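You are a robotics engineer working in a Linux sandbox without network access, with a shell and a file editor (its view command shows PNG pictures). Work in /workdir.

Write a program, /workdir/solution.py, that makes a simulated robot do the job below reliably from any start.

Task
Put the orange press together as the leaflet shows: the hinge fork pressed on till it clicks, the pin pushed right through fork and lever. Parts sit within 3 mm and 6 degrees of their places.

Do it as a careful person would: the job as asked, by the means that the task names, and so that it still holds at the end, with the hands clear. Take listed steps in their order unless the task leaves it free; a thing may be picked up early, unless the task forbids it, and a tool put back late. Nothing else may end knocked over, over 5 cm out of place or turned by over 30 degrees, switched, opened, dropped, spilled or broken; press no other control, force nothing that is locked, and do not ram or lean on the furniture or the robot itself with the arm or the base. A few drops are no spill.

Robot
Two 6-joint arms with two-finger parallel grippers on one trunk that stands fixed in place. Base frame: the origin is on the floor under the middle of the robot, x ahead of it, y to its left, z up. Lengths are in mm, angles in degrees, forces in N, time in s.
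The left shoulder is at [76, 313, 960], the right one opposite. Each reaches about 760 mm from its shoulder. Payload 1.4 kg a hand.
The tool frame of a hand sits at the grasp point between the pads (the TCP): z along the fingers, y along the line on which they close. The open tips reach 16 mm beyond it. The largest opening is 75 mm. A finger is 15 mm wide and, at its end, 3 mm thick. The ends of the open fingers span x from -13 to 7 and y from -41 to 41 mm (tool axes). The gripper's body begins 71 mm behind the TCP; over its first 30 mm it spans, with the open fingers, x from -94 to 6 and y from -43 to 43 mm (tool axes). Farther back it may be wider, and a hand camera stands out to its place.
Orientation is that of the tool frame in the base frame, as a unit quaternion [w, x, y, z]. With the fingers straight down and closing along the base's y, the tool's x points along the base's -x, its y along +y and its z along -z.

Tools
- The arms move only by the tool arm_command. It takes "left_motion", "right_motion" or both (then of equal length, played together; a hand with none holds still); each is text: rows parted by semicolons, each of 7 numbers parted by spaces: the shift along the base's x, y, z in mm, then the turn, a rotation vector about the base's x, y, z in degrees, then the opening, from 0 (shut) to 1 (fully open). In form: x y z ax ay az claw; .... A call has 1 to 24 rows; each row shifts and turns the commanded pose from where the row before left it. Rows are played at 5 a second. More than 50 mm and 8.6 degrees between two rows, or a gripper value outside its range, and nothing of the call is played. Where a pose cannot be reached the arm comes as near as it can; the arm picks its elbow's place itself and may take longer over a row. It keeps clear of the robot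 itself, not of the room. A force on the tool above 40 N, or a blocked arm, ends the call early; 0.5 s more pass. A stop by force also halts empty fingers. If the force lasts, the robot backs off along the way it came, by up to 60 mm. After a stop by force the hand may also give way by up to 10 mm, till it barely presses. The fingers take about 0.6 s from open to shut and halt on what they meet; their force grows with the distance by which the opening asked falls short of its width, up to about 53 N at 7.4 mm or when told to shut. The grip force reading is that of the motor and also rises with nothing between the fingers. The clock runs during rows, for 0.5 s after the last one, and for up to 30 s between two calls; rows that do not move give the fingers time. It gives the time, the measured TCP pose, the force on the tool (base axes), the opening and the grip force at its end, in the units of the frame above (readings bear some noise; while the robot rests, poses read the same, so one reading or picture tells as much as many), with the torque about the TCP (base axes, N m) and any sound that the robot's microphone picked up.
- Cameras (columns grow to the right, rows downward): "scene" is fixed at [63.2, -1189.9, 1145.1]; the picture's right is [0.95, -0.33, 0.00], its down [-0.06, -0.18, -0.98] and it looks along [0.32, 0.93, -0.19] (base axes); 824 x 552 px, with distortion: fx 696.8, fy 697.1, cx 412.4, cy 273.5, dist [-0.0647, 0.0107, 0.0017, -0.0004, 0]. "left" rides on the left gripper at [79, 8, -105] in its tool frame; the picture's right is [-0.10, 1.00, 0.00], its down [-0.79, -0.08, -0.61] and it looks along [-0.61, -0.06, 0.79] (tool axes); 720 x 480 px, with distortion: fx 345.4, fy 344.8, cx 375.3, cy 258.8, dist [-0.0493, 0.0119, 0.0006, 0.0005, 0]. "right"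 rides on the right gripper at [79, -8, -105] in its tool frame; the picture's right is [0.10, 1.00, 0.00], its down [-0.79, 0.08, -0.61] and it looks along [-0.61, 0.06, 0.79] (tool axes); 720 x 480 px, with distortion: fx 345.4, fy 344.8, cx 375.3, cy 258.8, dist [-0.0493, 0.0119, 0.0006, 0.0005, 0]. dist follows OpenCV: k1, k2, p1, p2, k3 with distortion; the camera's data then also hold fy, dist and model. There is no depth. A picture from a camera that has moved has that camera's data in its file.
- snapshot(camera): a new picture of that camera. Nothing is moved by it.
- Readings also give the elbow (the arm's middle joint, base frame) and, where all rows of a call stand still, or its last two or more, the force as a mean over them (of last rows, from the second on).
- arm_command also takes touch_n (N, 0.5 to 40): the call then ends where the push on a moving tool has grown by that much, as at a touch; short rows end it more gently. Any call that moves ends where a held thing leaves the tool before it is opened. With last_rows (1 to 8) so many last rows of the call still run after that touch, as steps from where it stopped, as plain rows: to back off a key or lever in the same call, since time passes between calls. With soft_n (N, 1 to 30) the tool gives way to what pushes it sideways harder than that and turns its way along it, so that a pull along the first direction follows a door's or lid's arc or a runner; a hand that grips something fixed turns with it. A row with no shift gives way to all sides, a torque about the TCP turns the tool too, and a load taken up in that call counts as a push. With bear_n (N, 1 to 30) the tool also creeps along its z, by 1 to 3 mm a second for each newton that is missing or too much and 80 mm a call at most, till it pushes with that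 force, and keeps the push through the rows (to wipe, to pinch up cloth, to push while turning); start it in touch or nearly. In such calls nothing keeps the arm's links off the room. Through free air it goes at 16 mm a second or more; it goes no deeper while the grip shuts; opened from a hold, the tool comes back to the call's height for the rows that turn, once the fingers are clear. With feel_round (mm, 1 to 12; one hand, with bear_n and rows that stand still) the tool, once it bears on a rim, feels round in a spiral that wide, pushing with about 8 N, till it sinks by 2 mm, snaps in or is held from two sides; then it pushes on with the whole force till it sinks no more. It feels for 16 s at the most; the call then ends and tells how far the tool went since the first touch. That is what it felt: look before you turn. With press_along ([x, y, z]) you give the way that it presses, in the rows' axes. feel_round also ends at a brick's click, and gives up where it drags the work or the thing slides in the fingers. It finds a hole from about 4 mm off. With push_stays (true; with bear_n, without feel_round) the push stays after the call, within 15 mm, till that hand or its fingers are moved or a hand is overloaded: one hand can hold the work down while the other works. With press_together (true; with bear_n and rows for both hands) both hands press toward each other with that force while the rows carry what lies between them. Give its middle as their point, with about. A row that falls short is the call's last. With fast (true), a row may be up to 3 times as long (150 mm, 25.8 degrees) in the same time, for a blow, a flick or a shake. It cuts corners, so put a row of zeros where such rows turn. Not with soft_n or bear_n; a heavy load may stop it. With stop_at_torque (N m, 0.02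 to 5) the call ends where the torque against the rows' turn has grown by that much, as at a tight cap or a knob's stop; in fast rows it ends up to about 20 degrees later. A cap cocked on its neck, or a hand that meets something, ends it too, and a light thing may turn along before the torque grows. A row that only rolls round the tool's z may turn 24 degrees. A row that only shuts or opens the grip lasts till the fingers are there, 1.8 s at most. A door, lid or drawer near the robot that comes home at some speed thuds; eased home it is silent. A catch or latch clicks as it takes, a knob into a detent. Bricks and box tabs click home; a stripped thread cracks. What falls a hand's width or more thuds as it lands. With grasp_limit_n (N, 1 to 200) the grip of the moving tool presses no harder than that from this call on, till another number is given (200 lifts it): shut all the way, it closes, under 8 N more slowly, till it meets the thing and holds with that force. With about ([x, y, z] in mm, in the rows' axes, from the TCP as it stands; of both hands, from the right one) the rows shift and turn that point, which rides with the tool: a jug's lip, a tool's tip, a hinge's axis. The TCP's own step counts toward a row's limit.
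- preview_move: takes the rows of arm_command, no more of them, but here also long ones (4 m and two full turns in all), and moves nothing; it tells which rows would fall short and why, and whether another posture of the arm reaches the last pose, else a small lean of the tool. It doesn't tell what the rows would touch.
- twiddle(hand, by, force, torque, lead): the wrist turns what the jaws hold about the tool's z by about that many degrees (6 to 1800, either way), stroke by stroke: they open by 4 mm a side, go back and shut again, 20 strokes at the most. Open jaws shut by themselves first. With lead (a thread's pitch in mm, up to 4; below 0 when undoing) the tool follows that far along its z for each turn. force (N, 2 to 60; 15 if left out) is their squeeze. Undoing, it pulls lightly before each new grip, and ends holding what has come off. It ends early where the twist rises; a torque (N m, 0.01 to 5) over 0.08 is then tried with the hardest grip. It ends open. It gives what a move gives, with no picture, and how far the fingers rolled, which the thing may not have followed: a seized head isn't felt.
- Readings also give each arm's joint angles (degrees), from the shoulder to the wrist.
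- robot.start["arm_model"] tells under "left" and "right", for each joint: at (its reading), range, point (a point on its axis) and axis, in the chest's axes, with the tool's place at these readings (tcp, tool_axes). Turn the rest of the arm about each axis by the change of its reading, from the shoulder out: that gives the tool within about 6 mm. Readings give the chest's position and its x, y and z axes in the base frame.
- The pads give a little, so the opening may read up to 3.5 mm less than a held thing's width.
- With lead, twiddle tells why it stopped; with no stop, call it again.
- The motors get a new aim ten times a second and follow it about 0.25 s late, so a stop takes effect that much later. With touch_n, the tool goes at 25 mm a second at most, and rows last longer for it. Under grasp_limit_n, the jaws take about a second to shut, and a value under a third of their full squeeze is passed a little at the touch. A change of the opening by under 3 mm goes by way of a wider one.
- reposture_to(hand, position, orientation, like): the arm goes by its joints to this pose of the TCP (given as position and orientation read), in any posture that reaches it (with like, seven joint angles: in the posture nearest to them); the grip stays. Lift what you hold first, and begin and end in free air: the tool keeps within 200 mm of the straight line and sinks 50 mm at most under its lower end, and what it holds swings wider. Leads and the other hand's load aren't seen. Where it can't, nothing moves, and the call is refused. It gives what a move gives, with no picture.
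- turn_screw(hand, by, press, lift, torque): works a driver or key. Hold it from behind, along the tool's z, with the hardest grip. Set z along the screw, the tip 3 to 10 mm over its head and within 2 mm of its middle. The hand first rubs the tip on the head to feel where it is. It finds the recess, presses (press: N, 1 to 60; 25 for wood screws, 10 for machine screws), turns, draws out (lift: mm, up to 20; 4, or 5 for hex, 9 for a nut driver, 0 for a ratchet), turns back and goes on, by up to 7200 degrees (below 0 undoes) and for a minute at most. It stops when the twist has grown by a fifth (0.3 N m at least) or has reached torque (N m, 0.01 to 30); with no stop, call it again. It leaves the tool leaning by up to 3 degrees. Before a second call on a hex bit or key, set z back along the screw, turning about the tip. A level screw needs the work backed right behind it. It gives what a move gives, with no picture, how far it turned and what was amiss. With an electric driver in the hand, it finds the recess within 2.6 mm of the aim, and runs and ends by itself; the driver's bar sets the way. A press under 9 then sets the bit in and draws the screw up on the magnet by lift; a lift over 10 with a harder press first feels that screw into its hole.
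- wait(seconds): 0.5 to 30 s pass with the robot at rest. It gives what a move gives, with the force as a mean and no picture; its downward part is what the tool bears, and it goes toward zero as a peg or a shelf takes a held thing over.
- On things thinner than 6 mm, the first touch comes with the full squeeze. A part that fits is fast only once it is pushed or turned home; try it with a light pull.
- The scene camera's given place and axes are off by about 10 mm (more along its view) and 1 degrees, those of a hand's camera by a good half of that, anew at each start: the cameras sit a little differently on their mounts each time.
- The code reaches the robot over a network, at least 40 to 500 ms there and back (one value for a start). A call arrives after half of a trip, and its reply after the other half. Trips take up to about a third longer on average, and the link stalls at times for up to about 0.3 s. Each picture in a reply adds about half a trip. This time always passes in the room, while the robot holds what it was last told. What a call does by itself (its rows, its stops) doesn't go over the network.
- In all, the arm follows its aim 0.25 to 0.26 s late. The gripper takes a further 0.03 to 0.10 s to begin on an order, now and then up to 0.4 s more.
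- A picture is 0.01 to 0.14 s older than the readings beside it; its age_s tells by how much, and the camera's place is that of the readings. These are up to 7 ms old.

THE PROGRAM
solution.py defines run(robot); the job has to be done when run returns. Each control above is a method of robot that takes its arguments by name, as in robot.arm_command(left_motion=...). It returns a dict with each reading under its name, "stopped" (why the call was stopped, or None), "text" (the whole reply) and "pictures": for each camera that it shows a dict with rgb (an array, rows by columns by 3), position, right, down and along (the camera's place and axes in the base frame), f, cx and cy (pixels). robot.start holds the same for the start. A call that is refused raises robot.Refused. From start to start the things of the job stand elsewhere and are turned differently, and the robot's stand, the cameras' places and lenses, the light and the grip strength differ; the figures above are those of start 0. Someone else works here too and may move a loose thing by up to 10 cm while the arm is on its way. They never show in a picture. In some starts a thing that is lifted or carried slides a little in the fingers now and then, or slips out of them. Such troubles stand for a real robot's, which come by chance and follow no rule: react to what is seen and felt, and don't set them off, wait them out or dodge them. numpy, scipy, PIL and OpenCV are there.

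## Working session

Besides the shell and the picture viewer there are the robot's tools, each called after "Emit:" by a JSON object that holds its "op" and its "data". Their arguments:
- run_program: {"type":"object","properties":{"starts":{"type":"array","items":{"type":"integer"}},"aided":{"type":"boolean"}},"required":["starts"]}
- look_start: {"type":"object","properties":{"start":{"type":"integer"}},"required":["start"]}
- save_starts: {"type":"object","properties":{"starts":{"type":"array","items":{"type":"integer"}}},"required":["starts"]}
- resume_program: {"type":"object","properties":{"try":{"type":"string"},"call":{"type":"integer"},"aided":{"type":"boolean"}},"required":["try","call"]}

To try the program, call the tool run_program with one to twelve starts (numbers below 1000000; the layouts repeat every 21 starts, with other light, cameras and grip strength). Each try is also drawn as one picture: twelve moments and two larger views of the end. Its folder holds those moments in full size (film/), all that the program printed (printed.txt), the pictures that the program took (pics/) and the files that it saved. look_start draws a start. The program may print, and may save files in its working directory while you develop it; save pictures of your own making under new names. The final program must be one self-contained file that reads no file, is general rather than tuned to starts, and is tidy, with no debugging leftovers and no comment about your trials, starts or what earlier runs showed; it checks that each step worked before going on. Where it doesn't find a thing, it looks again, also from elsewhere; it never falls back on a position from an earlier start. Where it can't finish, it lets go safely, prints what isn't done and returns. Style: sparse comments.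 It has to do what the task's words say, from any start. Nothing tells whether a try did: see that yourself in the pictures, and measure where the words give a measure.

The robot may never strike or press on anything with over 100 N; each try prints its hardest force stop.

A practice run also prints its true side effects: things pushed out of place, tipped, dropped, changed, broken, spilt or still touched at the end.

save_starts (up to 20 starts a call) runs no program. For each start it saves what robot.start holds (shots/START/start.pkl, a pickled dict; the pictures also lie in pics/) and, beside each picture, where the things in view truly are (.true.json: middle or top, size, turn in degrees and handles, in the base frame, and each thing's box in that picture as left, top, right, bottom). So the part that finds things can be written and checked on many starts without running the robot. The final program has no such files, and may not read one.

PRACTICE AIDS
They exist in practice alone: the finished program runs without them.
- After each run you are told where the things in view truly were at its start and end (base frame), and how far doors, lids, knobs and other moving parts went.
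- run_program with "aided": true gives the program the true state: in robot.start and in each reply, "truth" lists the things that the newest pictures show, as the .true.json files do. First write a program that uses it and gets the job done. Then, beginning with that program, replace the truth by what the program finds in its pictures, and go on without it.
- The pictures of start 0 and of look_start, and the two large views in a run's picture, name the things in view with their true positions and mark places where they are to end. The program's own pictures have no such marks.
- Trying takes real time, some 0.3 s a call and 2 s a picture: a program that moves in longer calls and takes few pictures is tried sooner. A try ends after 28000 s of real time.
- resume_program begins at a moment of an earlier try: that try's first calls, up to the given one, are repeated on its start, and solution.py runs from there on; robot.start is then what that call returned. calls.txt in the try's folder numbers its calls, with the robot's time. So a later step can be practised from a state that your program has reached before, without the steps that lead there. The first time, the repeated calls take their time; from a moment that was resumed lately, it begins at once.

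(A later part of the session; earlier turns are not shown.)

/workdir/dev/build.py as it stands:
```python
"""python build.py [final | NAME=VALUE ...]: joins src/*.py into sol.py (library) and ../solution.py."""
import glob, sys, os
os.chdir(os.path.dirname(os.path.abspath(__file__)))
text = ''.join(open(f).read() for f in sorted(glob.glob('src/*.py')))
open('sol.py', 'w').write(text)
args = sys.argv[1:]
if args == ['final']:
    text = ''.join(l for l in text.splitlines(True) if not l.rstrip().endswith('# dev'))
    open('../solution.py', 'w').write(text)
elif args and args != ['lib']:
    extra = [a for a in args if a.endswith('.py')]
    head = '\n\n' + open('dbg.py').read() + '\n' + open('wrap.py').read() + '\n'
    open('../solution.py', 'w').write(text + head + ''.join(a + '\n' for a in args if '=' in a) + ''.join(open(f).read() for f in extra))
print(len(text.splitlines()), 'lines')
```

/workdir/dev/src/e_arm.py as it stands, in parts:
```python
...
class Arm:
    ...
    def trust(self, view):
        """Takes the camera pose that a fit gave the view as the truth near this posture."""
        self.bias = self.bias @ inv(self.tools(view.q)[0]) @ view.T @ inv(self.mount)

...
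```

```bash
cd /workdir; sed -n 1760,2210p solution.py
```

```text
                    views = views[-2:] + [view]
                    break
            score, body = find(part, views, self.bodies(), place, 330) if views else (0, None)
            if score < .62 and place is plate and views:
                score, body = max((score, body), find(part, views, self.bodies(), plate=self.base), key=lambda t: t[0])
            if score < (.72 if len(views) == 1 else .58) - .01 * self.balked.count(name):
                body = None
        self.floor = TABLE
        if body is None:
            return self.balk(name, 'was not found')
        self.parts[name] = body

    def strokes(self, body):
        """Free slides of a body over the table; first those that leave it in the open and well within reach."""
        points, tree, found = apply(body.T, body.shape.cloud(6)), cKDTree(self.obstacles(body)), []
        for d in level(np.r_[circle(40, 20), circle(70, 20), circle(110, 20)], 0):
            room = np.array([tree.query(points + d * t, distance_upper_bound=70)[0] for t in np.linspace(0, 1, 9)])
            rubs, middle = (room < 4).sum(1), points.mean(0) + d
            far = min(norm(middle[:2] - arm.point[0, :2]) for arm in self.arms)
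            here, there = self.wood_round(np.array([middle - d, middle]))
            if rubs.max() <= rubs[0] + 3 and there > min(here - 6, 30):
                found.append((min(room[-1].min(), 60) - max(far - 400, 340 - middle[0], 0) / 2 - norm(d) / 8, d))
        return [d for _, d in sorted(found, key=lambda f: -f[0])]

    def rake_poses(self, arm, body, d, n=1500):
        """Tool poses for the shut fingertips to slide a body by d: over the start, at it, and at the end. Or None."""
        points, rng = apply(body.T, body.shape.cloud(3)), self.rng
        middle, low, top = points.mean(0), points[:, 2].min(), points[:, 2].max()
        central = points[np.argsort(np.abs((points - middle) @ cross(unit(d), Z)))[:len(points) // 3]]
        tips = rng.choice(central, n) - unit(d) * rng.uniform(10, 30, (n, 1))
        tips[:, 2] = low + 7 + (top - low - 13) * rng.uniform(0, 1, n) ** 2
        outward = np.degrees(np.arctan2(*(middle - arm.point[0])[1::-1]))
        angles = rng.uniform([outward - 70, -72, -180], [outward + 70, 0, 180], (n, 3))
        starts = np.tile(np.eye(4), (n, 1, 1))
        starts[:, :3, :3] = Rotation.from_euler('ZYZ', angles, degrees=True).as_matrix() @ aim(0)
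        starts[:, :3, 3] = tips - 16 * starts[:, :3, 2]
        sweep = [shift((d + 15 * unit(d)) * t) @ starts for t in np.linspace(0, 1, 7)]
        poses = np.stack([backed(starts, .8, k) for k in (70, 40, 15)] + sweep + [backed(sweep[-1], .8, 70)], 1)
        Q = arm.joints(poses.reshape(-1, 4, 4)).reshape(n, -1, 6)
        space, own, best = Space(arm, self.obstacles(body)), Space(arm, points), (0, None)
        for k in np.flatnonzero(arm.slack(Q).min(1) > 4)[:150]:
            room = min(own.clearance(Q[k, :4], 0).min(), 10)
            if room > 4 and own.clearance(Q[k, 4:7], 0).min() < 0:
                room = min(room, space.clearance(Q[k], 0).min() + 1)
                best = max(best, ((room > 4) * (room + 10 - (tips[k, 2] - low) / 8), poses[k, [0, 3, -2]]), key=lambda b: b[0])
        return best[1]

    def rake(self, name):
        """Slides a part that cannot be gripped where it lies toward the open table, if there is a way to."""
        body = self.parts[name]
        ways = ((arm, d, self.rake_poses(arm, body, d)) for d in self.strokes(body)[:24] for arm in self.arms)
        for arm, d, (above, start, end) in islice((way for way in ways if way[2] is not None), 3):
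            self.park(self.other(arm))
            before, opening, arm.opening = body.T, arm.opening, 0.
            if self.move(arm, arm.joints(above)[0]):
                if self.respot(name, arm.look()) and apart(before, body.T)[0] < 15:
                    seen = body.T[:3, 3] - before[:3, 3]
                    if arm.settle(shifted(start, seen), 2, 2):
                        arm.steer(shifted(arm.aimed, end[:3, 3] - start[:3, 3]), 6, touch_n=20)
                        body.T = shifted(body.T, d)
                    arm.steer(backed(arm.tool, .8, 70))
                arm.opening = opening
                return
            arm.opening = opening

    def take(self, name, leg):
        """Grips a part. False if it was not where the plan had it, or was missed."""
        arm, grasp, body = leg.arm, leg.grasp, self.parts[name]
        above = backed(leg.origin @ grasp.entry, leg.way_in, 55)
        arm.opening = grasp.open
        if not self.move(arm, arm.joints(above)[0]):
            self.failures.append((arm, name, grasp.entry))
            return False
        free = True
        for looks in range(4):
            found = self.respot(name, arm.look())
            wanted = body.T @ grasp.entry
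            if not found or apart(leg.origin @ grasp.entry, wanted)[0] > 18 or apart(leg.origin, body.T)[1] > 10:
                self.failures += [(arm, name, grasp.entry)] * (looks > 0 or not found)
                arm.steer(above)
                return False
            miss = gap(np.eye(4), inv(wanted) @ arm.tool)
            if looks == 3 or not free or norm(miss / [2.5, 1.5, 2, .05, .08, .05]) < 1.2:
                break
            if norm(miss[:3]) > 25:
                arm.steer(backed(wanted, leg.way_in, 30), rest=0)
            free = arm.settle(wanted)
        hold = inv(arm.tool) @ body.T
        arm.grip(0, 4)
        if abs(arm.width + 1 - grasp.width) > 4.5 or arm.width < .5:
            arm.grip(grasp.open, 3)
            arm.steer(above)
            self.failures.append((arm, name, grasp.entry))
            self.lose(name)
            return False
        slip = gap(np.eye(4), hold @ grasp.entry) * [1, 0, 1, 0, 1, 0]
        arm.load, arm.hold, arm.pinch = body, nudge(np.eye(4), slip) @ inv(grasp.T), arm.width
        arm.weight = self.kit[name].weight
        return True

    def feel(self, arm):
        """Finds how a part sits in the hand. False if that cannot be seen."""
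        view, body, others, best = arm.look(), arm.load, self.built(), (.4, None)
        if len(Outline(view, body, others).P) < 15:
            return True
        for turns in ([0], np.arange(-60, 61, 5)):
            trials = []
            for turn in turns:
                body.T = arm.tool @ pose(rot(Y, turn), 6 * Z) @ shift(-6 * Z) @ arm.hold
                pixels, rating = slide([Outline(view, body, others, step=5, most=120)], 10 if len(turns) == 1 else 30)
                depth = apply(inv(view.T), arm.tool[:3, 3])[2]
                trials.append((rating, shifted(body.T, view.T[:3, :2] @ (pixels / view.f * depth))))
            for _, body.T in sorted(trials, key=lambda t: -t[0])[:3]:
                outlines, _ = fit([(view, body)], [self.in_hand(view, 1 if len(turns) == 1 else 4)], others, (9, 6, 4, 3, 2, 2))
                best = max(best, (support(outlines), body.T), key=lambda t: t[0])
            if best[0] > .6:
                break
        if best[1] is not None:
            arm.hold = inv(arm.tool) @ best[1]
        body.T = arm.tool @ arm.hold
        if best[0] < .6:
            arm.play([])
        return best[1] is not None

    def in_hand(self, view, slop=1.):
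        arm, mm, degrees = view.arm, np.array([2.5 * slop, .7, 2.5 * slop]), np.array([2, 5 * slop, 2])
        return Tie(arm.load, mm, degrees, view, np.eye(4), inv(arm.hold), inv(arm.mount))

    def carry(self, arm, T):
        """Takes the held part to the pose T. False if there is no way or its hold is unclear."""
        return any(self.move(arm, arm.joints(T @ inv(arm.hold))[0]) for _ in range(2)) and self.feel(arm)

    def let_go(self, arm, width, way):
        """Eases the arm, opens the fingers and draws them away."""
        arm.weight = 0
        arm.steer(arm.tool)
        arm.load = None
        arm.grip(width, 3)
        arm.steer(backed(arm.tool, way, 55), 8)

    def hand_over(self, name, leg):
        """Holds a part out until the other hand has it."""
        giver, body = leg.arm, self.parts[name]
        rest, body.rest = body.rest, None
        if not (self.carry(giver, leg.target) and self.take(name, leg.onward)):
            self.parts[name], body.T, body.rest = body, giver.tool @ giver.hold, rest
            return False
        self.let_go(giver, leg.grasp.open, leg.way_out)
        self.park(giver)
        self.feel(leg.onward.arm)
        return True

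    def put_back(self, name, leg):
        arm, T = leg.arm, leg.origin @ leg.grasp.entry
        self.failures.append((arm, name, leg.grasp.entry))
        if self.parts[name].rest is not None and self.move(arm, arm.joints(backed(T, leg.way_in, 55))[0]):
            arm.steer(T, 5, touch_n=8)
            self.let_go(arm, leg.grasp.open, leg.way_in)
        else:
            self.put_away(name, arm)
        self.lose(name)

    def put_away(self, name, arm):
        """Lowers a held part, turned as it is, onto the nearest bare wood that the arm can get to."""
        body = self.parts[name]
        points = apply(body.T, body.shape.cloud(12))
        middle, low = points.mean(0), min(points[:, 2].min(), arm.tool[2, 3] - 18)
        places = GRID[::6, ::6][self.margin[::6, ::6] > 50]
        room = np.minimum(cKDTree(self.obstacles(body)[:, :2]).query(places)[0] - body.shape.radius, 50)
        for p in places[np.argsort(norm(places - middle[:2], axis=1) - 8 * room)]:
            T = shifted(arm.tool, np.r_[p - middle[:2], TABLE - low])
            q = arm.joints(np.array([shifted(T, 45 * Z), T]))
            if arm.slack(q).min() > 0 and self.space(arm).clearance(q[:1], 75)[0] > 15 and self.move(arm, q[0]):
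                arm.steer(T, 5, touch_n=8)
                break
        self.let_go(arm, arm.width + 24, 0)

    def set_down(self, name, leg):
        arm, body = leg.arm, self.parts[name]
        if not self.carry(arm, backed(leg.target @ inv(arm.hold), leg.way_out, 40) @ arm.hold):
            return False
        wanted = leg.target @ inv(arm.hold)
        arm.settle(shifted(wanted, 5 * Z), 1.5, 2)
        arm.steer(shifted(wanted, -4 * Z), 2.5)
        self.let_go(arm, leg.grasp.open, leg.way_out)
        body.T, body.rest = leg.target, shifted(leg.target, -np.r_[leg.target[:2, 3], TABLE])
        self.respot(name, arm.look())
        return True


# ---------------------------------------------------------------- the job

HOVER = 10.


class Unsure(Exception):
    pass


class Job(Bench):
    def __init__(self, robot):
        super().__init__(robot)
        self.pushed = set()

    def post_observer(self, name, leg):
        """Puts the free hand's camera where it sees the joint across the holding hand's line of sight."""
        arm, part, axis, goal = leg.arm, self.kit[name], self.axis(name), self.goal(name)
        eye, focus = self.other(arm), apply(goal, part.mouth) - axis * part.travel
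        blind = focus - (arm.tool @ arm.mount)[:3, 3]
        tight = part.tight @ goal[:3, :3].T
        blind = unit(blind @ tight.T @ tight)
        q, cameras = viewpoints(eye, focus - 15 * Z, 170, 330, 2500, self.rng.integers(1 << 30))
        ray = focus - cameras[:, :3, 3]
        score = 2 * norm(cross(unit(ray), blind), axis=1) - 2 * np.abs(unit(ray)[:, 2] + .4)
        score -= norm(ray, axis=1) / 250 + .1 * norm(q - eye.q, axis=1)
        seat = goal @ inv(arm.hold)
        way = [nudge(arm.tool, gap(arm.tool, seat) * t) for t in np.linspace(0, 1, 5)] + [backed(seat, leg.way_out, 55)]
        swept = [arm.skin(k) for k in arm.joints(np.array(way))]
        space = Space(eye, np.vstack([self.obstacles(), *swept]), floor=TABLE + 40)
        hand = [Body(arm.fingers, arm.tool)]
        picks = [k for k in np.argsort(-score)[:150] if space.clearance(q[k:k + 1], eye.width)[0] > 20][:20]
        for k in sorted(picks, key=lambda k: -score[k] - 2 * clarity(eye.imagine(cameras[k]), focus, 40, hand, False))[:4]:
            if self.move(eye, q[k]):
                return [arm, eye]
        return [arm]

    def measure(self, name, arms, far=False):
        """Fits a part and the press in fresh views; the first arm may hold the part. Returns the part's support."""
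        body, built, arm = self.parts[name], self.built(), arms[0]
        views = [a.look() for a in arms]
        poses, hand = [v.T for v in views], Body(arm.fingers, arm.tool)
        others = self.bodies() + [hand]
        for view in views if far else ():
            self.align(view)
        hand.T = views[0].T @ inv(arm.mount)
        if arm.load is body:
            body.T = hand.T @ arm.hold
        ties = [Tie(v, 2, .5, T=T) for v, T in zip(views, poses)] + [Tie(b, .6, .6) for b in built[1:]]
        ties += [self.in_hand(views[0], .6) if arm.load is body else steady(body, .5)]
        outlines, _ = fit([(v, b) for v in views for b in built + [body]], ties, others, (8, 5, 3, 2, 2))
        for view in views:
            if support([o for o in outlines if o.view is view]) > .4:
                view.arm.trust(view)
        if arm.load is body:
            arm.hold = inv(arm.tool) @ body.T
        return support([o for o in outlines if o.body is body])

    def track(self, name, arms, far=False):
        """The offset of the held part from its seat, as seen now."""
        if self.measure(name, arms, far) < .5:
            self.feel(arms[0])
            if self.measure(name, arms, True) < .35:
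                raise Unsure
        return self.offset(name)

    def short(self, name, arm, distance):
        """The tool pose that holds a part so far short of its seat."""
        return shifted(self.goal(name), -self.axis(name) * distance) @ inv(arm.hold)

    def poise(self, name, arms, aim):
        """Holds the mouth of a part just short of the seat's, off to the side by aim. Returns how far it has to go."""
        arm, part, R = arms[0], self.kit[name], self.goal(name)[:3, :3]
        weights = (.75 * part.tight.T @ part.tight + .25 * np.eye(3)) @ R.T
        for _ in range(3):
            T = shifted(self.short(name, arm, part.travel + 3), R @ aim)
            arm.settle(T, .55, 14, R @ part.way, apply(arm.hold, part.mouth), weights)
            along, aside, _ = self.track(name, arms)
            if norm(weights @ R @ (aside + aim)) < .8:
                break
        return along - part.travel

    def push(self, name, arm, T, force, rub=0.):
        """Leans on the work from the tool pose T with a force in the press's axes.
        With rub, the part goes round once and wobbles, so that a chamfer may catch or a jam come loose."""
        part, goal = self.kit[name], self.goal(name)
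        R, entrance = goal[:3, :3], goal @ shift(part.mouth - part.way * part.travel)
        loop = rub * circle(1, 12)[np.arange(14 if rub else 1) % 12]
        sides = loop[:, :len(part.tight)] @ part.tight
        turns = np.radians(.6 * cross(part.way, sides) + np.outer(.8 * rub * np.sin(np.arange(len(loop))), part.way))
        poses = [entrance @ pose(rotv(turn), side) @ inv(entrance) @ T for side, turn in zip(sides, turns)]
        return arm.press(np.array(poses), apply(arm.hold, part.mouth), (force + .6 * sides) @ R.T)

    def enter(self, name, leg, arms):
        """Starts the held part on its way into the seat, trying round the place where it seems to be."""
        arm, part = arms[0], self.kit[name]
        for attempt, sidestep in enumerate((0, 1.1, -1.1, 0, -2.2, 2.2, 0, 1.1, -1.1)):
            if attempt in (3, 6):
                arms[:] = self.post_observer(name, leg)
            # The soft arm skids on what it misses, so it aims where the skid leads across the opening.
            mouth, q = apply(arm.hold, part.mouth), arm.q
            yielded = apply(arm.tools(q + arm.give(q, mouth, self.axis(name)))[0], mouth) - apply(arm.tool, mouth)
            yielded = yielded @ self.goal(name)[:3, :3]
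            skid = part.tight.T @ part.tight @ yielded / (yielded @ part.way)
            across = cross(part.way, unit(skid)) if len(part.tight) > 1 else part.tight[0]
            aim = unit(skid) * min(1.6 * norm(skid), 1.3) + sidestep * across - 1.5 * part.stop
            if self.feel_in(name, arms, aim):
                return
        raise Unsure

    def feel_in(self, name, arms, aim):
        arm, part, axis = arms[0], self.kit[name], self.axis(name)
        ahead, poised = self.poise(name, arms, aim), arm.tool
        arm.steer(shifted(arm.aimed, axis * (ahead + 5)), 2)
        for rub in (0, .8, 1.5, 2.2, 3):
            self.push(name, arm, shifted(poised, axis * (gap(poised, arm.tool)[:3] @ axis + 1)), 2.2 * part.way, rub)
            along, aside, _ = self.offset(name)
            if along < part.travel - 5 or norm(part.tight @ aside) > 5:
                break
        along = self.track(name, arms)[0]
        return along < part.travel - 4

    def slide_in(self, name, arm):
        """Moves an entered part on for as long as it goes freely, keeping it off its side stop."""
        part, before, along = self.kit[name], np.inf, self.offset(name)[0]
        while 3 < along < before - 4:
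            T = self.short(name, arm, max(along - part.stride, -1))
            self.push(name, arm, shifted(T, self.goal(name)[:3, :3] @ part.stop * -1.5), 0 * Z)
            before, along = along, self.offset(name)[0]
        return along

    def push_home(self, name, leg, arms):
        """Pushes a part on, harder and with a rub where it sticks, until it is in its seat; the fork has to click."""
        arm, part, along, before = arms[0], self.kit[name], self.offset(name)[0], np.inf
        for k, share_of_force in enumerate((.2, .35, .5, .65, .8, 1, 1)):
            before = self.slide_in(name, arm) if along < before - 1.5 else along
            force = share_of_force * (part.push if before < 3 else norm(part.push) * part.way)
            rub = min(1 + k / 2, 3) * (before > 3 or k > 1)
            if self.push(name, arm, self.short(name, arm, max(before - 2, -1)), force, rub) == 'out of reach':
                arms[:] = self.post_observer(name, leg)
            along, aside, _ = self.track(name, arms, True)
            if before < 3 and along < 1.4 and aside @ part.stop < .8 and (name != 'fork' or 'snap' in arm.heard):
                break
        if along < (1.5 if name == 'fork' else 3):
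            self.pushed.add(name)
        elif along > max(part.travel - 14, 5):
            if name == 'pin':
                self.pushed.discard('lever')
                self.seated.remove('lever')
            raise Unsure

    def fit_on(self, name, leg):
        arm, part, body = leg.arm, self.kit[name], self.parts[name]
        engaged, hover = self.engaged(name), part.travel + HOVER
        arm.hold, arm.heard = arm.hold @ part.twin(body.T if engaged else leg.target, self.goal(name)), ''
        body.T = arm.tool @ arm.hold
        if not engaged and not self.carry(arm, self.short(name, arm, hover) @ arm.hold):
            return False
        arms = self.post_observer(name, leg)
        try:
            self.track(name, arms, True)
            if not engaged:
                self.enter(name, leg, arms)
            self.push_home(name, leg, arms)
        except Unsure:
            arm.steer(shifted(arm.tool, -self.axis(name) * max(hover + 15 - self.offset(name)[0], 10)))
            return False
        self.let_go(arm, leg.grasp.width + 14, leg.way_out)
        body.rest = None
        if self.measure(name, arms, True) < .4 or not self.in_seat(name):
            self.lose(name)
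        return True

    def in_seat(self, name, slack=1.):
        along, aside, tilt = self.offset(name)
        home = name in self.pushed or name not in ('fork', 'lever')
        return home and max(along / 2.2, -along / 4, norm(aside) / 2.5, tilt / 4.5) < slack

    def advance(self, name):
        """One carry of a part toward its seat."""
        part, body, goal, engaged = self.kit[name], self.parts[name], self.goal(name), self.engaged(name)
        goals = [goal @ inv(part.twin(body.T, goal))] if engaged else [goal @ S for S in part.alike]
        planner = Planner(self.arms, part, body.T, goals, self.axis(name), self.obstacles(body), self.bodies(body),
                          lambda arm: self.handicap(name, arm))
        leg = planner.first_leg(iter(()) if engaged else self.spots(name))
        if leg is None:
            if apply(body.T, body.shape.V)[:, 2].min() < TABLE + 22 and not engaged:
                self.rake(name)
            return self.balk(name, 'cannot be reached')
        arm = leg.arm
        self.park(self.other(arm))
        if not self.take(name, leg):
            return
        if not engaged:
            arm.steer(backed(arm.aimed, leg.way_in, 45), 8)
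        held = engaged or self.feel(arm)
        while held and leg.onward is not None:
            held = self.hand_over(name, leg)
            leg = leg.onward if held else leg
        if not (held and (self.fit_on if leg.final else self.set_down)(name, leg)):
            self.put_back(name, leg)

    def inspect(self):
        """Looks the press over from both sides, and strikes off the parts that are not in their seats."""
        middle, built = apply(self.base.T, (-50, 0, 110)), self.built()
        views = [self.look_at(arm, middle, 100, 230, 330, ignore=built, steep=.4) for arm in self.arms]
        views = [view for view in views if view is not None]
        for view in views:
            self.align(view)
        ties = [Tie(v, 2, .5) for v in views] + [Tie(b, 2, 2) for b in built[1:]]
        outlines, _ = fit([(v, b) for v in views for b in built], ties, self.bodies(), (8, 5, 3, 2, 2))
        for name in self.seated[:]:
            own = [o for o in outlines if o.body is self.parts[name]]
            unseen = sum(len(o.P) for o in own) > 40 and support(own) < .3
            if CARRIERS.get(name) in self.missing() and not unseen:
                self.seated.remove(name)
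            elif unseen or not self.in_seat(name, 1.2):
                self.seated.remove(name)
                self.lose(name)

    def work(self):
        if self.base is None:
            self.survey()
        rounds = dict.fromkeys(self.kit, 0)
        while self.missing():
            name = self.missing()[0]
            rounds[name] += 1
            if rounds[name] > 24:
                raise Stuck(f'the {name} could not be fitted')
            while name not in self.parts:
                self.seek(name)
            if self.in_seat(name):
                self.seated.append(name)
                if name in ('fork', 'lever', 'pin'):
                    self.inspect()
                continue
            try:
                self.advance(name)
            except Dropped:
                self.lose(name)

    def leave(self):
        """Lets go of what is still held, on the press if it is well in and else on the table, and takes the hands away."""
        for arm in self.arms:
            for name in [name for name, body in self.parts.items() if body is arm.load]:
                with suppress(Dropped, arm.robot.Refused):
                    self.let_go(arm, arm.width + 14, 0) if self.engaged(name) else self.put_away(name, arm)
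        for arm in self.arms:
            with suppress(Dropped, arm.robot.Refused):
                self.park(arm)


def run(robot):
    job = Job(robot)
    try:
        job.work()
    except Exception as trouble:
        print(f"Not done: {', '.join(job.missing())} ({trouble}).")
    job.leave()
```

```bash
cd /workdir/dev; sed -i 's/Takes the camera pose that a fit gave the view as the truth near this posture./Corrects the arm, near this posture, by the camera pose that a fit gave the view./' src/e_arm.py; python build.py final; python lint.py ../solution.py; cp ../solution.py old/final_v9.py
```

```text
2207 lines
unused attrs set()
unused globals []
```

Emit:
{"op": "run_program", "data": {"starts": [69,70,71,72,73,74,75,76,78,79]}}

```text
start 69: the program ran to its end; ended at 844 s after 422 calls; force stops 0; side effects: none; picture: runs/029_start69/film.png
truly, at the start (base frame, mm): column sleeve middle [488.0, -87.0, 777.0], turned -110.0 degrees; ring bracket middle [591.0, -251.0, 757.0], turned -76.0 degrees; juice funnel middle [645.0, 308.0, 771.0], turned 102.0 degrees; cone strainer middle [465.0, 308.0, 765.0], turned -115.0 degrees; press lever middle [511.0, 174.0, 774.0], turned -166.0 degrees; hinge pin middle [458.0, 39.0, 749.0], turned 109.0 degrees; hinge fork middle [405.0, -201.0, 768.0], turned -81.0 degrees; clay griddle middle [490.0, -480.0, 755.0], turned -70.0 degrees; banana leaf tamale middle [290.0, 766.0, 760.0], turned 2.0 degrees; corn husk tamale middle [360.0, 766.0, 760.0], turned 1.0 degrees; brazier base middle [541.0, -685.0, 799.0], turned -90.0 degrees; banana leaf tamale middle [428.0, 766.0, 760.0], turned 2.0 degrees
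truly, at the end (base frame, mm): column sleeve middle [614.0, -61.0, 793.0], turned -90.0 degrees; ring bracket middle [615.0, -4.0, 846.0], turned -90.0 degrees; juice funnel middle [615.0, 19.0, 835.0], turned 145.0 degrees; cone strainer middle [615.0, 19.0, 866.0], turned -78.0 degrees; press lever middle [615.0, 32.0, 894.0], turned -90.0 degrees; hinge pin middle [606.0, -60.0, 907.0], turned -89.0 degrees; hinge fork middle [615.0, -63.0, 894.0], turned -90.0 degrees; clay griddle middle [490.0, -480.0, 755.0], turned -70.0 degrees; brazier base middle [541.0, -685.0, 799.0], turned -90.0 degrees; pot frame middle [675.0, -460.0, 750.0], turned -90.0 degrees

start 70: the program ran to its end; ended at 878 s after 481 calls; force stops 0; side effects: none; picture: runs/029_start70/film.png
truly, at the start (base frame, mm): column sleeve middle [357.0, -220.0, 777.0], turned 67.0 degrees; ring bracket middle [485.0, -284.0, 757.0], turned 26.0 degrees; juice funnel middle [614.0, 317.0, 771.0], turned 163.0 degrees; cone strainer middle [459.0, 308.0, 765.0], turned 71.0 degrees; press lever middle [477.0, 166.0, 774.0], turned -172.0 degrees; hinge pin middle [395.0, -107.0, 749.0], turned -173.0 degrees; hinge fork middle [359.0, -322.0, 768.0], turned -41.0 degrees; clay griddle middle [440.0, -480.0, 755.0], turned -70.0 degrees; banana leaf tamale middle [240.0, 766.0, 760.0], turned 2.0 degrees; corn husk tamale middle [310.0, 766.0, 760.0], turned 1.0 degrees; brazier base middle [491.0, -685.0, 799.0], turned -90.0 degrees; banana leaf tamale middle [378.0, 766.0, 760.0], turned 2.0 degrees; corn husk tamale middle [450.0, 766.0, 760.0], turned -1.0 degrees; pot frame middle [625.0, -460.0, 750.0], turned -90.0 degrees; tamale tray middle [345.0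, 830.0, 746.0], turned 0.0 degrees
truly, at the end (base frame, mm): column sleeve middle [565.0, -61.0, 793.0], turned 0.0 degrees; ring bracket middle [565.0, -4.0, 846.0], turned -90.0 degrees; juice funnel middle [564.0, 20.0, 835.0], turned 175.0 degrees; cone strainer middle [563.0, 22.0, 866.0], turned -3.0 degrees; press lever middle [563.0, 31.0, 894.0], turned -88.0 degrees; hinge pin middle [557.0, -61.0, 907.0], turned -89.0 degrees; hinge fork middle [565.0, -63.0, 894.0], turned -89.0 degrees; clay griddle middle [440.0, -480.0, 755.0], turned -70.0 degrees; brazier base middle [491.0, -685.0, 799.0], turned -90.0 degrees; corn husk tamale middle [310.0, 766.0, 760.0], turned 1.0 degrees; banana leaf tamale middle [240.0, 766.0, 760.0], turned 2.0 degrees; pot frame middle [625.0, -460.0, 750.0], turned -90.0 degrees; banana leaf tamale middle [378.0, 766.0, 760.0], turned 2.0 degrees

start 71: the program ran to its end; ended at 583 s after 389 calls; force stops 0; side effects: none; picture: runs/029_start71/film.png
truly, at the start (base frame, mm): column sleeve middle [584.0, -155.0, 777.0], turned -58.0 degrees; ring bracket middle [452.0, -255.0, 757.0], turned 77.0 degrees; juice funnel middle [577.0, 364.0, 771.0], turned 52.0 degrees; cone strainer middle [364.0, 299.0, 765.0], turned -98.0 degrees; press lever middle [450.0, 193.0, 774.0], turned 1.0 degrees; hinge pin middle [354.0, -131.0, 749.0], turned 158.0 degrees; hinge fork middle [320.0, -313.0, 768.0], turned 105.0 degrees; orange press base middle [515.0, 2.0, 812.0], turned -90.0 degrees; corn husk tamale middle [260.0, 766.0, 760.0], turned 1.0 degrees; banana leaf tamale middle [190.0, 766.0, 760.0], turned 2.0 degrees; banana leaf tamale middle [328.0, 766.0, 760.0], turned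 2.0 degrees; corn husk tamale middle [400.0, 766.0, 760.0], turned -1.0 degrees; clay griddle middle [390.0, -480.0, 755.0], turned -70.0 degrees; tamale tray middle [295.0, 830.0, 746.0], turned 0.0 degrees; orange press leaflet middle [735.0, -74.0, 873.0], turned -87.0 degrees
truly, at the end (base frame, mm): column sleeve middle [515.0, -60.0, 793.0], turned -90.0 degrees; ring bracket middle [515.0, -4.0, 846.0], turned -90.0 degrees; juice funnel middle [515.0, 20.0, 835.0], turned 83.0 degrees; cone strainer middle [514.0, 19.0, 866.0], turned 170.0 degrees; press lever middle [514.0, 31.0, 894.0], turned -89.0 degrees; hinge pin middle [507.0, -60.0, 907.0], turned -90.0 degrees; hinge fork middle [515.0, -63.0, 894.0], turned -89.0 degrees; clay griddle middle [390.0, -480.0, 755.0], turned -70.0 degrees; pot frame middle [575.0, -460.0, 750.0], turned -90.0 degrees; brazier base middle [441.0, -685.0, 799.0], turned -90.0 degrees; banana leaf tamale middle [328.0, 766.0, 760.0], turned 2.0 degrees; corn husk tamale middle [260.0, 766.0, 760.0], turned 1.0 degrees; banana leaf tamale middle [190.0, 766.0, 760.0], turned 2.0 degrees

start 72: the program ran to its end; ended at 772 s after 500 calls; force stops 0; side effects: none; picture: runs/029_start72/film.png
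truly, at the start (base frame, mm): column sleeve middle [505.0, 84.0, 777.0], turned -102.0 degrees; ring bracket middle [589.0, -276.0, 757.0], turned 5.0 degrees; juice funnel middle [696.0, 291.0, 771.0], turned -166.0 degrees; cone strainer middle [478.0, 328.0, 765.0], turned -73.0 degrees; press lever middle [498.0, 198.0, 774.0], turned 171.0 degrees; hinge pin middle [491.0, -84.0, 749.0], turned 169.0 degrees; hinge fork middle [454.0, -233.0, 768.0], turned 94.0 degrees; clay griddle middle [490.0, -480.0, 755.0], turned -70.0 degrees; banana leaf tamale middle [290.0, 766.0, 760.0], turned 2.0 degrees; corn husk tamale middle [360.0, 766.0, 760.0], turned 1.0 degrees; banana leaf tamale middle [428.0, 766.0, 760.0], turned 2.0 degrees; brazier base middle [541.0, -685.0, 799.0], turned -90.0 degrees; corn husk tamale middle [499.0, 766.0, 760.0], turned -1.0 degrees; tamale tray middle [395.0, 830.0, 746.0], turned 0.0 degrees
truly, at the end (base frame, mm): column sleeve middle [615.0, -60.0, 793.0], turned -90.0 degrees; ring bracket middle [615.0, -4.0, 846.0], turned -90.0 degrees; juice funnel middle [615.0, 21.0, 835.0], turned -144.0 degrees; cone strainer middle [615.0, 23.0, 866.0], turned -63.0 degrees; press lever middle [615.0, 32.0, 894.0], turned -89.0 degrees; hinge pin middle [606.0, -60.0, 907.0], turned -92.0 degrees; hinge fork middle [615.0, -63.0, 894.0], turned -90.0 degrees; clay griddle middle [490.0, -480.0, 755.0], turned -70.0 degrees; banana leaf tamale middle [290.0, 766.0, 760.0], turned 2.0 degrees; corn husk tamale middle [360.0, 766.0, 760.0], turned 1.0 degrees; brazier base middle [541.0, -685.0, 799.0], turned -90.0 degrees; banana leaf tamale middle [428.0, 766.0, 760.0], turned 2.0 degrees; pot frame middle [675.0,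 -460.0, 750.0], turned -90.0 degrees; corn husk tamale middle [499.0, 766.0, 760.0], turned -1.0 degrees

start 73: the program ran to its end; ended at 667 s after 433 calls; force stops 0; side effects: none; picture: runs/029_start73/film.png
truly, at the start (base frame, mm): column sleeve middle [326.0, -303.0, 777.0], turned 94.0 degrees; ring bracket middle [473.0, -195.0, 757.0], turned 106.0 degrees; juice funnel middle [546.0, 271.0, 771.0], turned -6.0 degrees; cone strainer middle [355.0, 359.0, 765.0], turned -18.0 degrees; press lever middle [468.0, 160.0, 774.0], turned -177.0 degrees; hinge pin middle [335.0, -11.0, 749.0], turned -16.0 degrees; hinge fork middle [319.0, -205.0, 768.0], turned 37.0 degrees; orange press base middle [515.0, 2.0, 812.0], turned -90.0 degrees; corn husk tamale middle [260.0, 766.0, 760.0], turned 1.0 degrees; banana leaf tamale middle [328.0, 766.0, 760.0], turned 2.0 degrees; banana leaf tamale middle [190.0, 766.0, 760.0], turned 2.0 degrees; corn husk tamale middle [400.0, 766.0, 760.0], turned -1.0 degrees; clay griddle middle [390.0, -480.0, 755.0], turned -70.0 degrees; tamale tray middle [295.0, 830.0, 746.0], turned 0.0 degrees
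truly, at the end (base frame, mm): column sleeve middle [515.0, -60.0, 793.0], turned -180.0 degrees; ring bracket middle [515.0, -4.0, 846.0], turned -90.0 degrees; juice funnel middle [514.0, 20.0, 835.0], turned 42.0 degrees; cone strainer middle [515.0, 20.0, 866.0], turned -67.0 degrees; press lever middle [514.0, 31.0, 894.0], turned -89.0 degrees; hinge pin middle [507.0, -60.0, 907.0], turned -90.0 degrees; hinge fork middle [515.0, -63.0, 894.0], turned -90.0 degrees; clay griddle middle [390.0, -480.0, 755.0], turned -70.0 degrees; brazier base middle [441.0, -685.0, 799.0], turned -90.0 degrees; pot frame middle [575.0, -460.0, 750.0], turned -90.0 degrees; banana leaf tamale middle [328.0, 766.0, 760.0], turned 2.0 degrees; corn husk tamale middle [260.0, 766.0, 760.0], turned 1.0 degrees; corn husk tamale middle [400.0, 766.0, 760.0], turned -1.0 degrees; banana leaf tamale middle [190.0, 766.0, 760.0], turned 2.0 degrees

start 74: the program ran to its end; ended at 1470 s after 887 calls; force stops 0; side effects: none; picture: runs/029_start74/film.png
truly, at the start (base frame, mm): column sleeve middle [502.0, -140.0, 777.0], turned -65.0 degrees; ring bracket middle [654.0, -225.0, 757.0], turned -141.0 degrees; juice funnel middle [617.0, 313.0, 771.0], turned -93.0 degrees; cone strainer middle [472.0, -5.0, 765.0], turned 12.0 degrees; press lever middle [507.0, 187.0, 774.0], turned -166.0 degrees; hinge pin middle [433.0, -123.0, 749.0], turned -98.0 degrees; hinge fork middle [515.0, -284.0, 768.0], turned 70.0 degrees; clay griddle middle [490.0, -480.0, 755.0], turned -70.0 degrees; orange press base middle [615.0, 2.0, 812.0], turned -90.0 degrees; brazier base middle [541.0, -685.0, 799.0], turned -90.0 degrees
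truly, at the end (base frame, mm): column sleeve middle [615.0, -61.0, 793.0], turned -90.0 degrees; ring bracket middle [615.0, -4.0, 846.0], turned -90.0 degrees; juice funnel middle [614.0, 20.0, 835.0], turned -106.0 degrees; cone strainer middle [613.0, 22.0, 866.0], turned -15.0 degrees; press lever middle [616.0, 31.0, 894.0], turned -90.0 degrees; hinge pin middle [606.0, -61.0, 907.0], turned -89.0 degrees; hinge fork middle [615.0, -63.0, 894.0], turned -89.0 degrees; clay griddle middle [490.0, -480.0, 755.0], turned -70.0 degrees; brazier base middle [541.0, -685.0, 799.0], turned -90.0 degrees; pot frame middle [675.0, -460.0, 750.0], turned -90.0 degrees

start 75: the program ran to its end; ended at 1134 s after 688 calls; force stops 0; side effects: none; picture: runs/029_start75/film.png
truly, at the start (base frame, mm): column sleeve middle [398.0, -265.0, 777.0], turned 67.0 degrees; ring bracket middle [575.0, -198.0, 757.0], turned 177.0 degrees; juice funnel middle [566.0, 333.0, 771.0], turned 163.0 degrees; cone strainer middle [418.0, 324.0, 765.0], turned 35.0 degrees; press lever middle [449.0, 204.0, 774.0], turned -175.0 degrees; hinge pin middle [388.0, -13.0, 749.0], turned -1.0 degrees; hinge fork middle [455.0, -174.0, 768.0], turned -29.0 degrees; clay griddle middle [440.0, -430.0, 755.0], turned -70.0 degrees; brazier base middle [491.0, -635.0, 799.0], turned -90.0 degrees; banana leaf tamale middle [240.0, 816.0, 760.0], turned 2.0 degrees; corn husk tamale middle [310.0, 816.0, 760.0], turned 1.0 degrees; banana leaf tamale middle [378.0, 816.0, 760.0], turned 2.0 degrees; pot frame middle [625.0, -410.0, 750.0], turned -90.0 degrees; corn husk tamale middle [450.0, 816.0, 760.0], turned -1.0 degrees
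truly, at the end (base frame, mm): column sleeve middle [565.0, -11.0, 793.0], turned 1.0 degrees; ring bracket middle [565.0, 46.0, 846.0], turned -90.0 degrees; juice funnel middle [564.0, 70.0, 835.0], turned -143.0 degrees; cone strainer middle [564.0, 70.0, 866.0], turned 2.0 degrees; press lever middle [565.0, 81.0, 895.0], turned -91.0 degrees; hinge pin middle [556.0, -10.0, 907.0], turned -91.0 degrees; hinge fork middle [565.0, -13.0, 894.0], turned -90.0 degrees; clay griddle middle [440.0, -430.0, 755.0], turned -70.0 degrees; brazier base middle [491.0, -635.0, 799.0], turned -90.0 degrees; pot frame middle [625.0, -410.0, 750.0], turned -90.0 degrees; corn husk tamale middle [310.0, 816.0, 760.0], turned 1.0 degrees; banana leaf tamale middle [240.0, 816.0, 760.0], turned 2.0 degrees; banana leaf tamale middle [378.0, 816.0, 760.0], turned 2.0 degrees

start 76: the program ran to its end; ended at 774 s after 497 calls; force stops 0; side effects: none; picture: runs/029_start76/film.png
truly, at the start (base frame, mm): column sleeve middle [445.0, 104.0, 777.0], turned -100.0 degrees; ring bracket middle [705.0, -159.0, 757.0], turned -1.0 degrees; juice funnel middle [592.0, 332.0, 771.0], turned 76.0 degrees; cone strainer middle [448.0, 359.0, 765.0], turned -9.0 degrees; press lever middle [507.0, 208.0, 774.0], turned -177.0 degrees; hinge pin middle [433.0, -110.0, 749.0], turned -39.0 degrees; hinge fork middle [491.0, -205.0, 768.0], turned 88.0 degrees; clay griddle middle [440.0, -430.0, 755.0], turned -70.0 degrees; brazier base middle [491.0, -635.0, 799.0], turned -90.0 degrees; orange press base middle [565.0, 52.0, 812.0], turned -90.0 degrees; pot frame middle [625.0, -410.0, 750.0], turned -90.0 degrees
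truly, at the end (base frame, mm): column sleeve middle [565.0, -11.0, 793.0], turned -90.0 degrees; ring bracket middle [565.0, 46.0, 846.0], turned -90.0 degrees; juice funnel middle [564.0, 70.0, 835.0], turned 143.0 degrees; cone strainer middle [564.0, 70.0, 866.0], turned 19.0 degrees; press lever middle [564.0, 81.0, 895.0], turned -89.0 degrees; hinge pin middle [557.0, -11.0, 907.0], turned -89.0 degrees; hinge fork middle [565.0, -13.0, 894.0], turned -90.0 degrees; clay griddle middle [440.0, -430.0, 755.0], turned -70.0 degrees; brazier base middle [491.0, -635.0, 799.0], turned -90.0 degrees; pot frame middle [625.0, -410.0, 750.0], turned -90.0 degrees

start 78: the program ran to its end; ended at 679 s after 405 calls; force stops 0; side effects: none; picture: runs/029_start78/film.png
truly, at the start (base frame, mm): column sleeve middle [417.0, -333.0, 777.0], turned 85.0 degrees; ring bracket middle [513.0, -212.0, 757.0], turned 169.0 degrees; juice funnel middle [725.0, 224.0, 771.0], turned 135.0 degrees; cone strainer middle [419.0, 323.0, 765.0], turned -122.0 degrees; press lever middle [392.0, 170.0, 774.0], turned -177.0 degrees; hinge pin middle [380.0, -19.0, 749.0], turned -166.0 degrees; hinge fork middle [342.0, -199.0, 768.0], turned 125.0 degrees; orange press base middle [515.0, 2.0, 812.0], turned -90.0 degrees; corn husk tamale middle [260.0, 766.0, 760.0], turned 1.0 degrees; banana leaf tamale middle [328.0, 766.0, 760.0], turned 2.0 degrees; banana leaf tamale middle [190.0, 766.0, 760.0], turned 2.0 degrees; clay griddle middle [390.0, -480.0, 755.0], turned -70.0 degrees; corn husk tamale middle [400.0, 766.0, 760.0], turned -1.0 degrees; orange press leaflet middle [717.0, -77.0, 873.0], turned -92.0 degrees
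truly, at the end (base frame, mm): column sleeve middle [515.0, -61.0, 793.0], turned 90.0 degrees; ring bracket middle [515.0, -4.0, 846.0], turned -90.0 degrees; juice funnel middle [514.0, 20.0, 835.0], turned -178.0 degrees; cone strainer middle [515.0, 20.0, 866.0], turned -169.0 degrees; press lever middle [516.0, 31.0, 895.0], turned -90.0 degrees; hinge pin middle [507.0, -60.0, 907.0], turned -89.0 degrees; hinge fork middle [515.0, -63.0, 894.0], turned -90.0 degrees; clay griddle middle [390.0, -480.0, 755.0], turned -70.0 degrees; brazier base middle [441.0, -685.0, 799.0], turned -90.0 degrees; pot frame middle [575.0, -460.0, 750.0], turned -90.0 degrees; banana leaf tamale middle [328.0, 766.0, 760.0], turned 2.0 degrees; corn husk tamale middle [260.0, 766.0, 760.0], turned 1.0 degrees; corn husk tamale middle [400.0, 766.0, 760.0], turned -1.0 degrees

start 79: the program ran to its end; ended at 608 s after 387 calls; force stops 0; side effects: none; picture: runs/029_start79/film.png
truly, at the start (base frame, mm): column sleeve middle [367.0, -386.0, 777.0], turned -133.0 degrees; ring bracket middle [465.0, -328.0, 757.0], turned -84.0 degrees; juice funnel middle [532.0, 242.0, 771.0], turned -156.0 degrees; cone strainer middle [358.0, 255.0, 765.0], turned -107.0 degrees; press lever middle [403.0, 118.0, 774.0], turned -179.0 degrees; hinge pin middle [395.0, -85.0, 749.0], turned 47.0 degrees; hinge fork middle [359.0, -237.0, 768.0], turned 55.0 degrees; orange press base middle [515.0, -98.0, 812.0], turned -90.0 degrees; clay griddle middle [390.0, -580.0, 755.0], turned -70.0 degrees; orange press leaflet middle [721.0, -60.0, 873.0], turned -94.0 degrees
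truly, at the end (base frame, mm): column sleeve middle [515.0, -160.0, 793.0], turned 180.0 degrees; ring bracket middle [515.0, -104.0, 846.0], turned -90.0 degrees; juice funnel middle [514.0, -81.0, 835.0], turned -67.0 degrees; cone strainer middle [514.0, -82.0, 866.0], turned -104.0 degrees; press lever middle [516.0, -68.0, 895.0], turned -90.0 degrees; hinge pin middle [505.0, -160.0, 907.0], turned -90.0 degrees; hinge fork middle [515.0, -163.0, 894.0], turned -91.0 degrees; clay griddle middle [390.0, -580.0, 755.0], turned -70.0 degrees; pot frame middle [575.0, -560.0, 750.0], turned -90.0 degrees; brazier base middle [441.0, -785.0, 799.0], turned -90.0 degrees
```

```bash
cd /workdir/runs; for d in 029_*; do echo "== $d: printed: $(cat $d/printed.txt | head -3)"; done; ls 029_start74; head -5 029_start74/calls.txt | cut -c1-300; grep -il snap 029_*/calls.txt | wc -l; for d in 029_*; do echo $d $(grep -ciE "left the tool" $d/calls.txt) $(grep -ciE "thud" $d/calls.txt) $(grep -ciE "heard" $d/calls.txt); done
```

```text
== 029_start69: printed: 
== 029_start70: printed: 
== 029_start71: printed: 
== 029_start72: printed: 
== 029_start73: printed: 
== 029_start74: printed: 
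== 029_start75: printed: 
== 029_start76: printed: 
== 029_start78: printed: 
== 029_start79: printed: 
calls.txt
film
film.png
pics
printed.txt
solution.py
1 2.8 s arm_command
2 3.0 s snapshot
3 5.2 s arm_command
4 5.4 s snapshot
5 8.2 s arm_command
10
029_start69 0 0 0
029_start70 0 0 0
029_start71 0 0 0
029_start72 0 0 0
029_start73 0 0 0
029_start74 0 0 0
029_start75 0 0 0
029_start76 0 0 0
029_start78 0 0 0
029_start79 0 0 0
```

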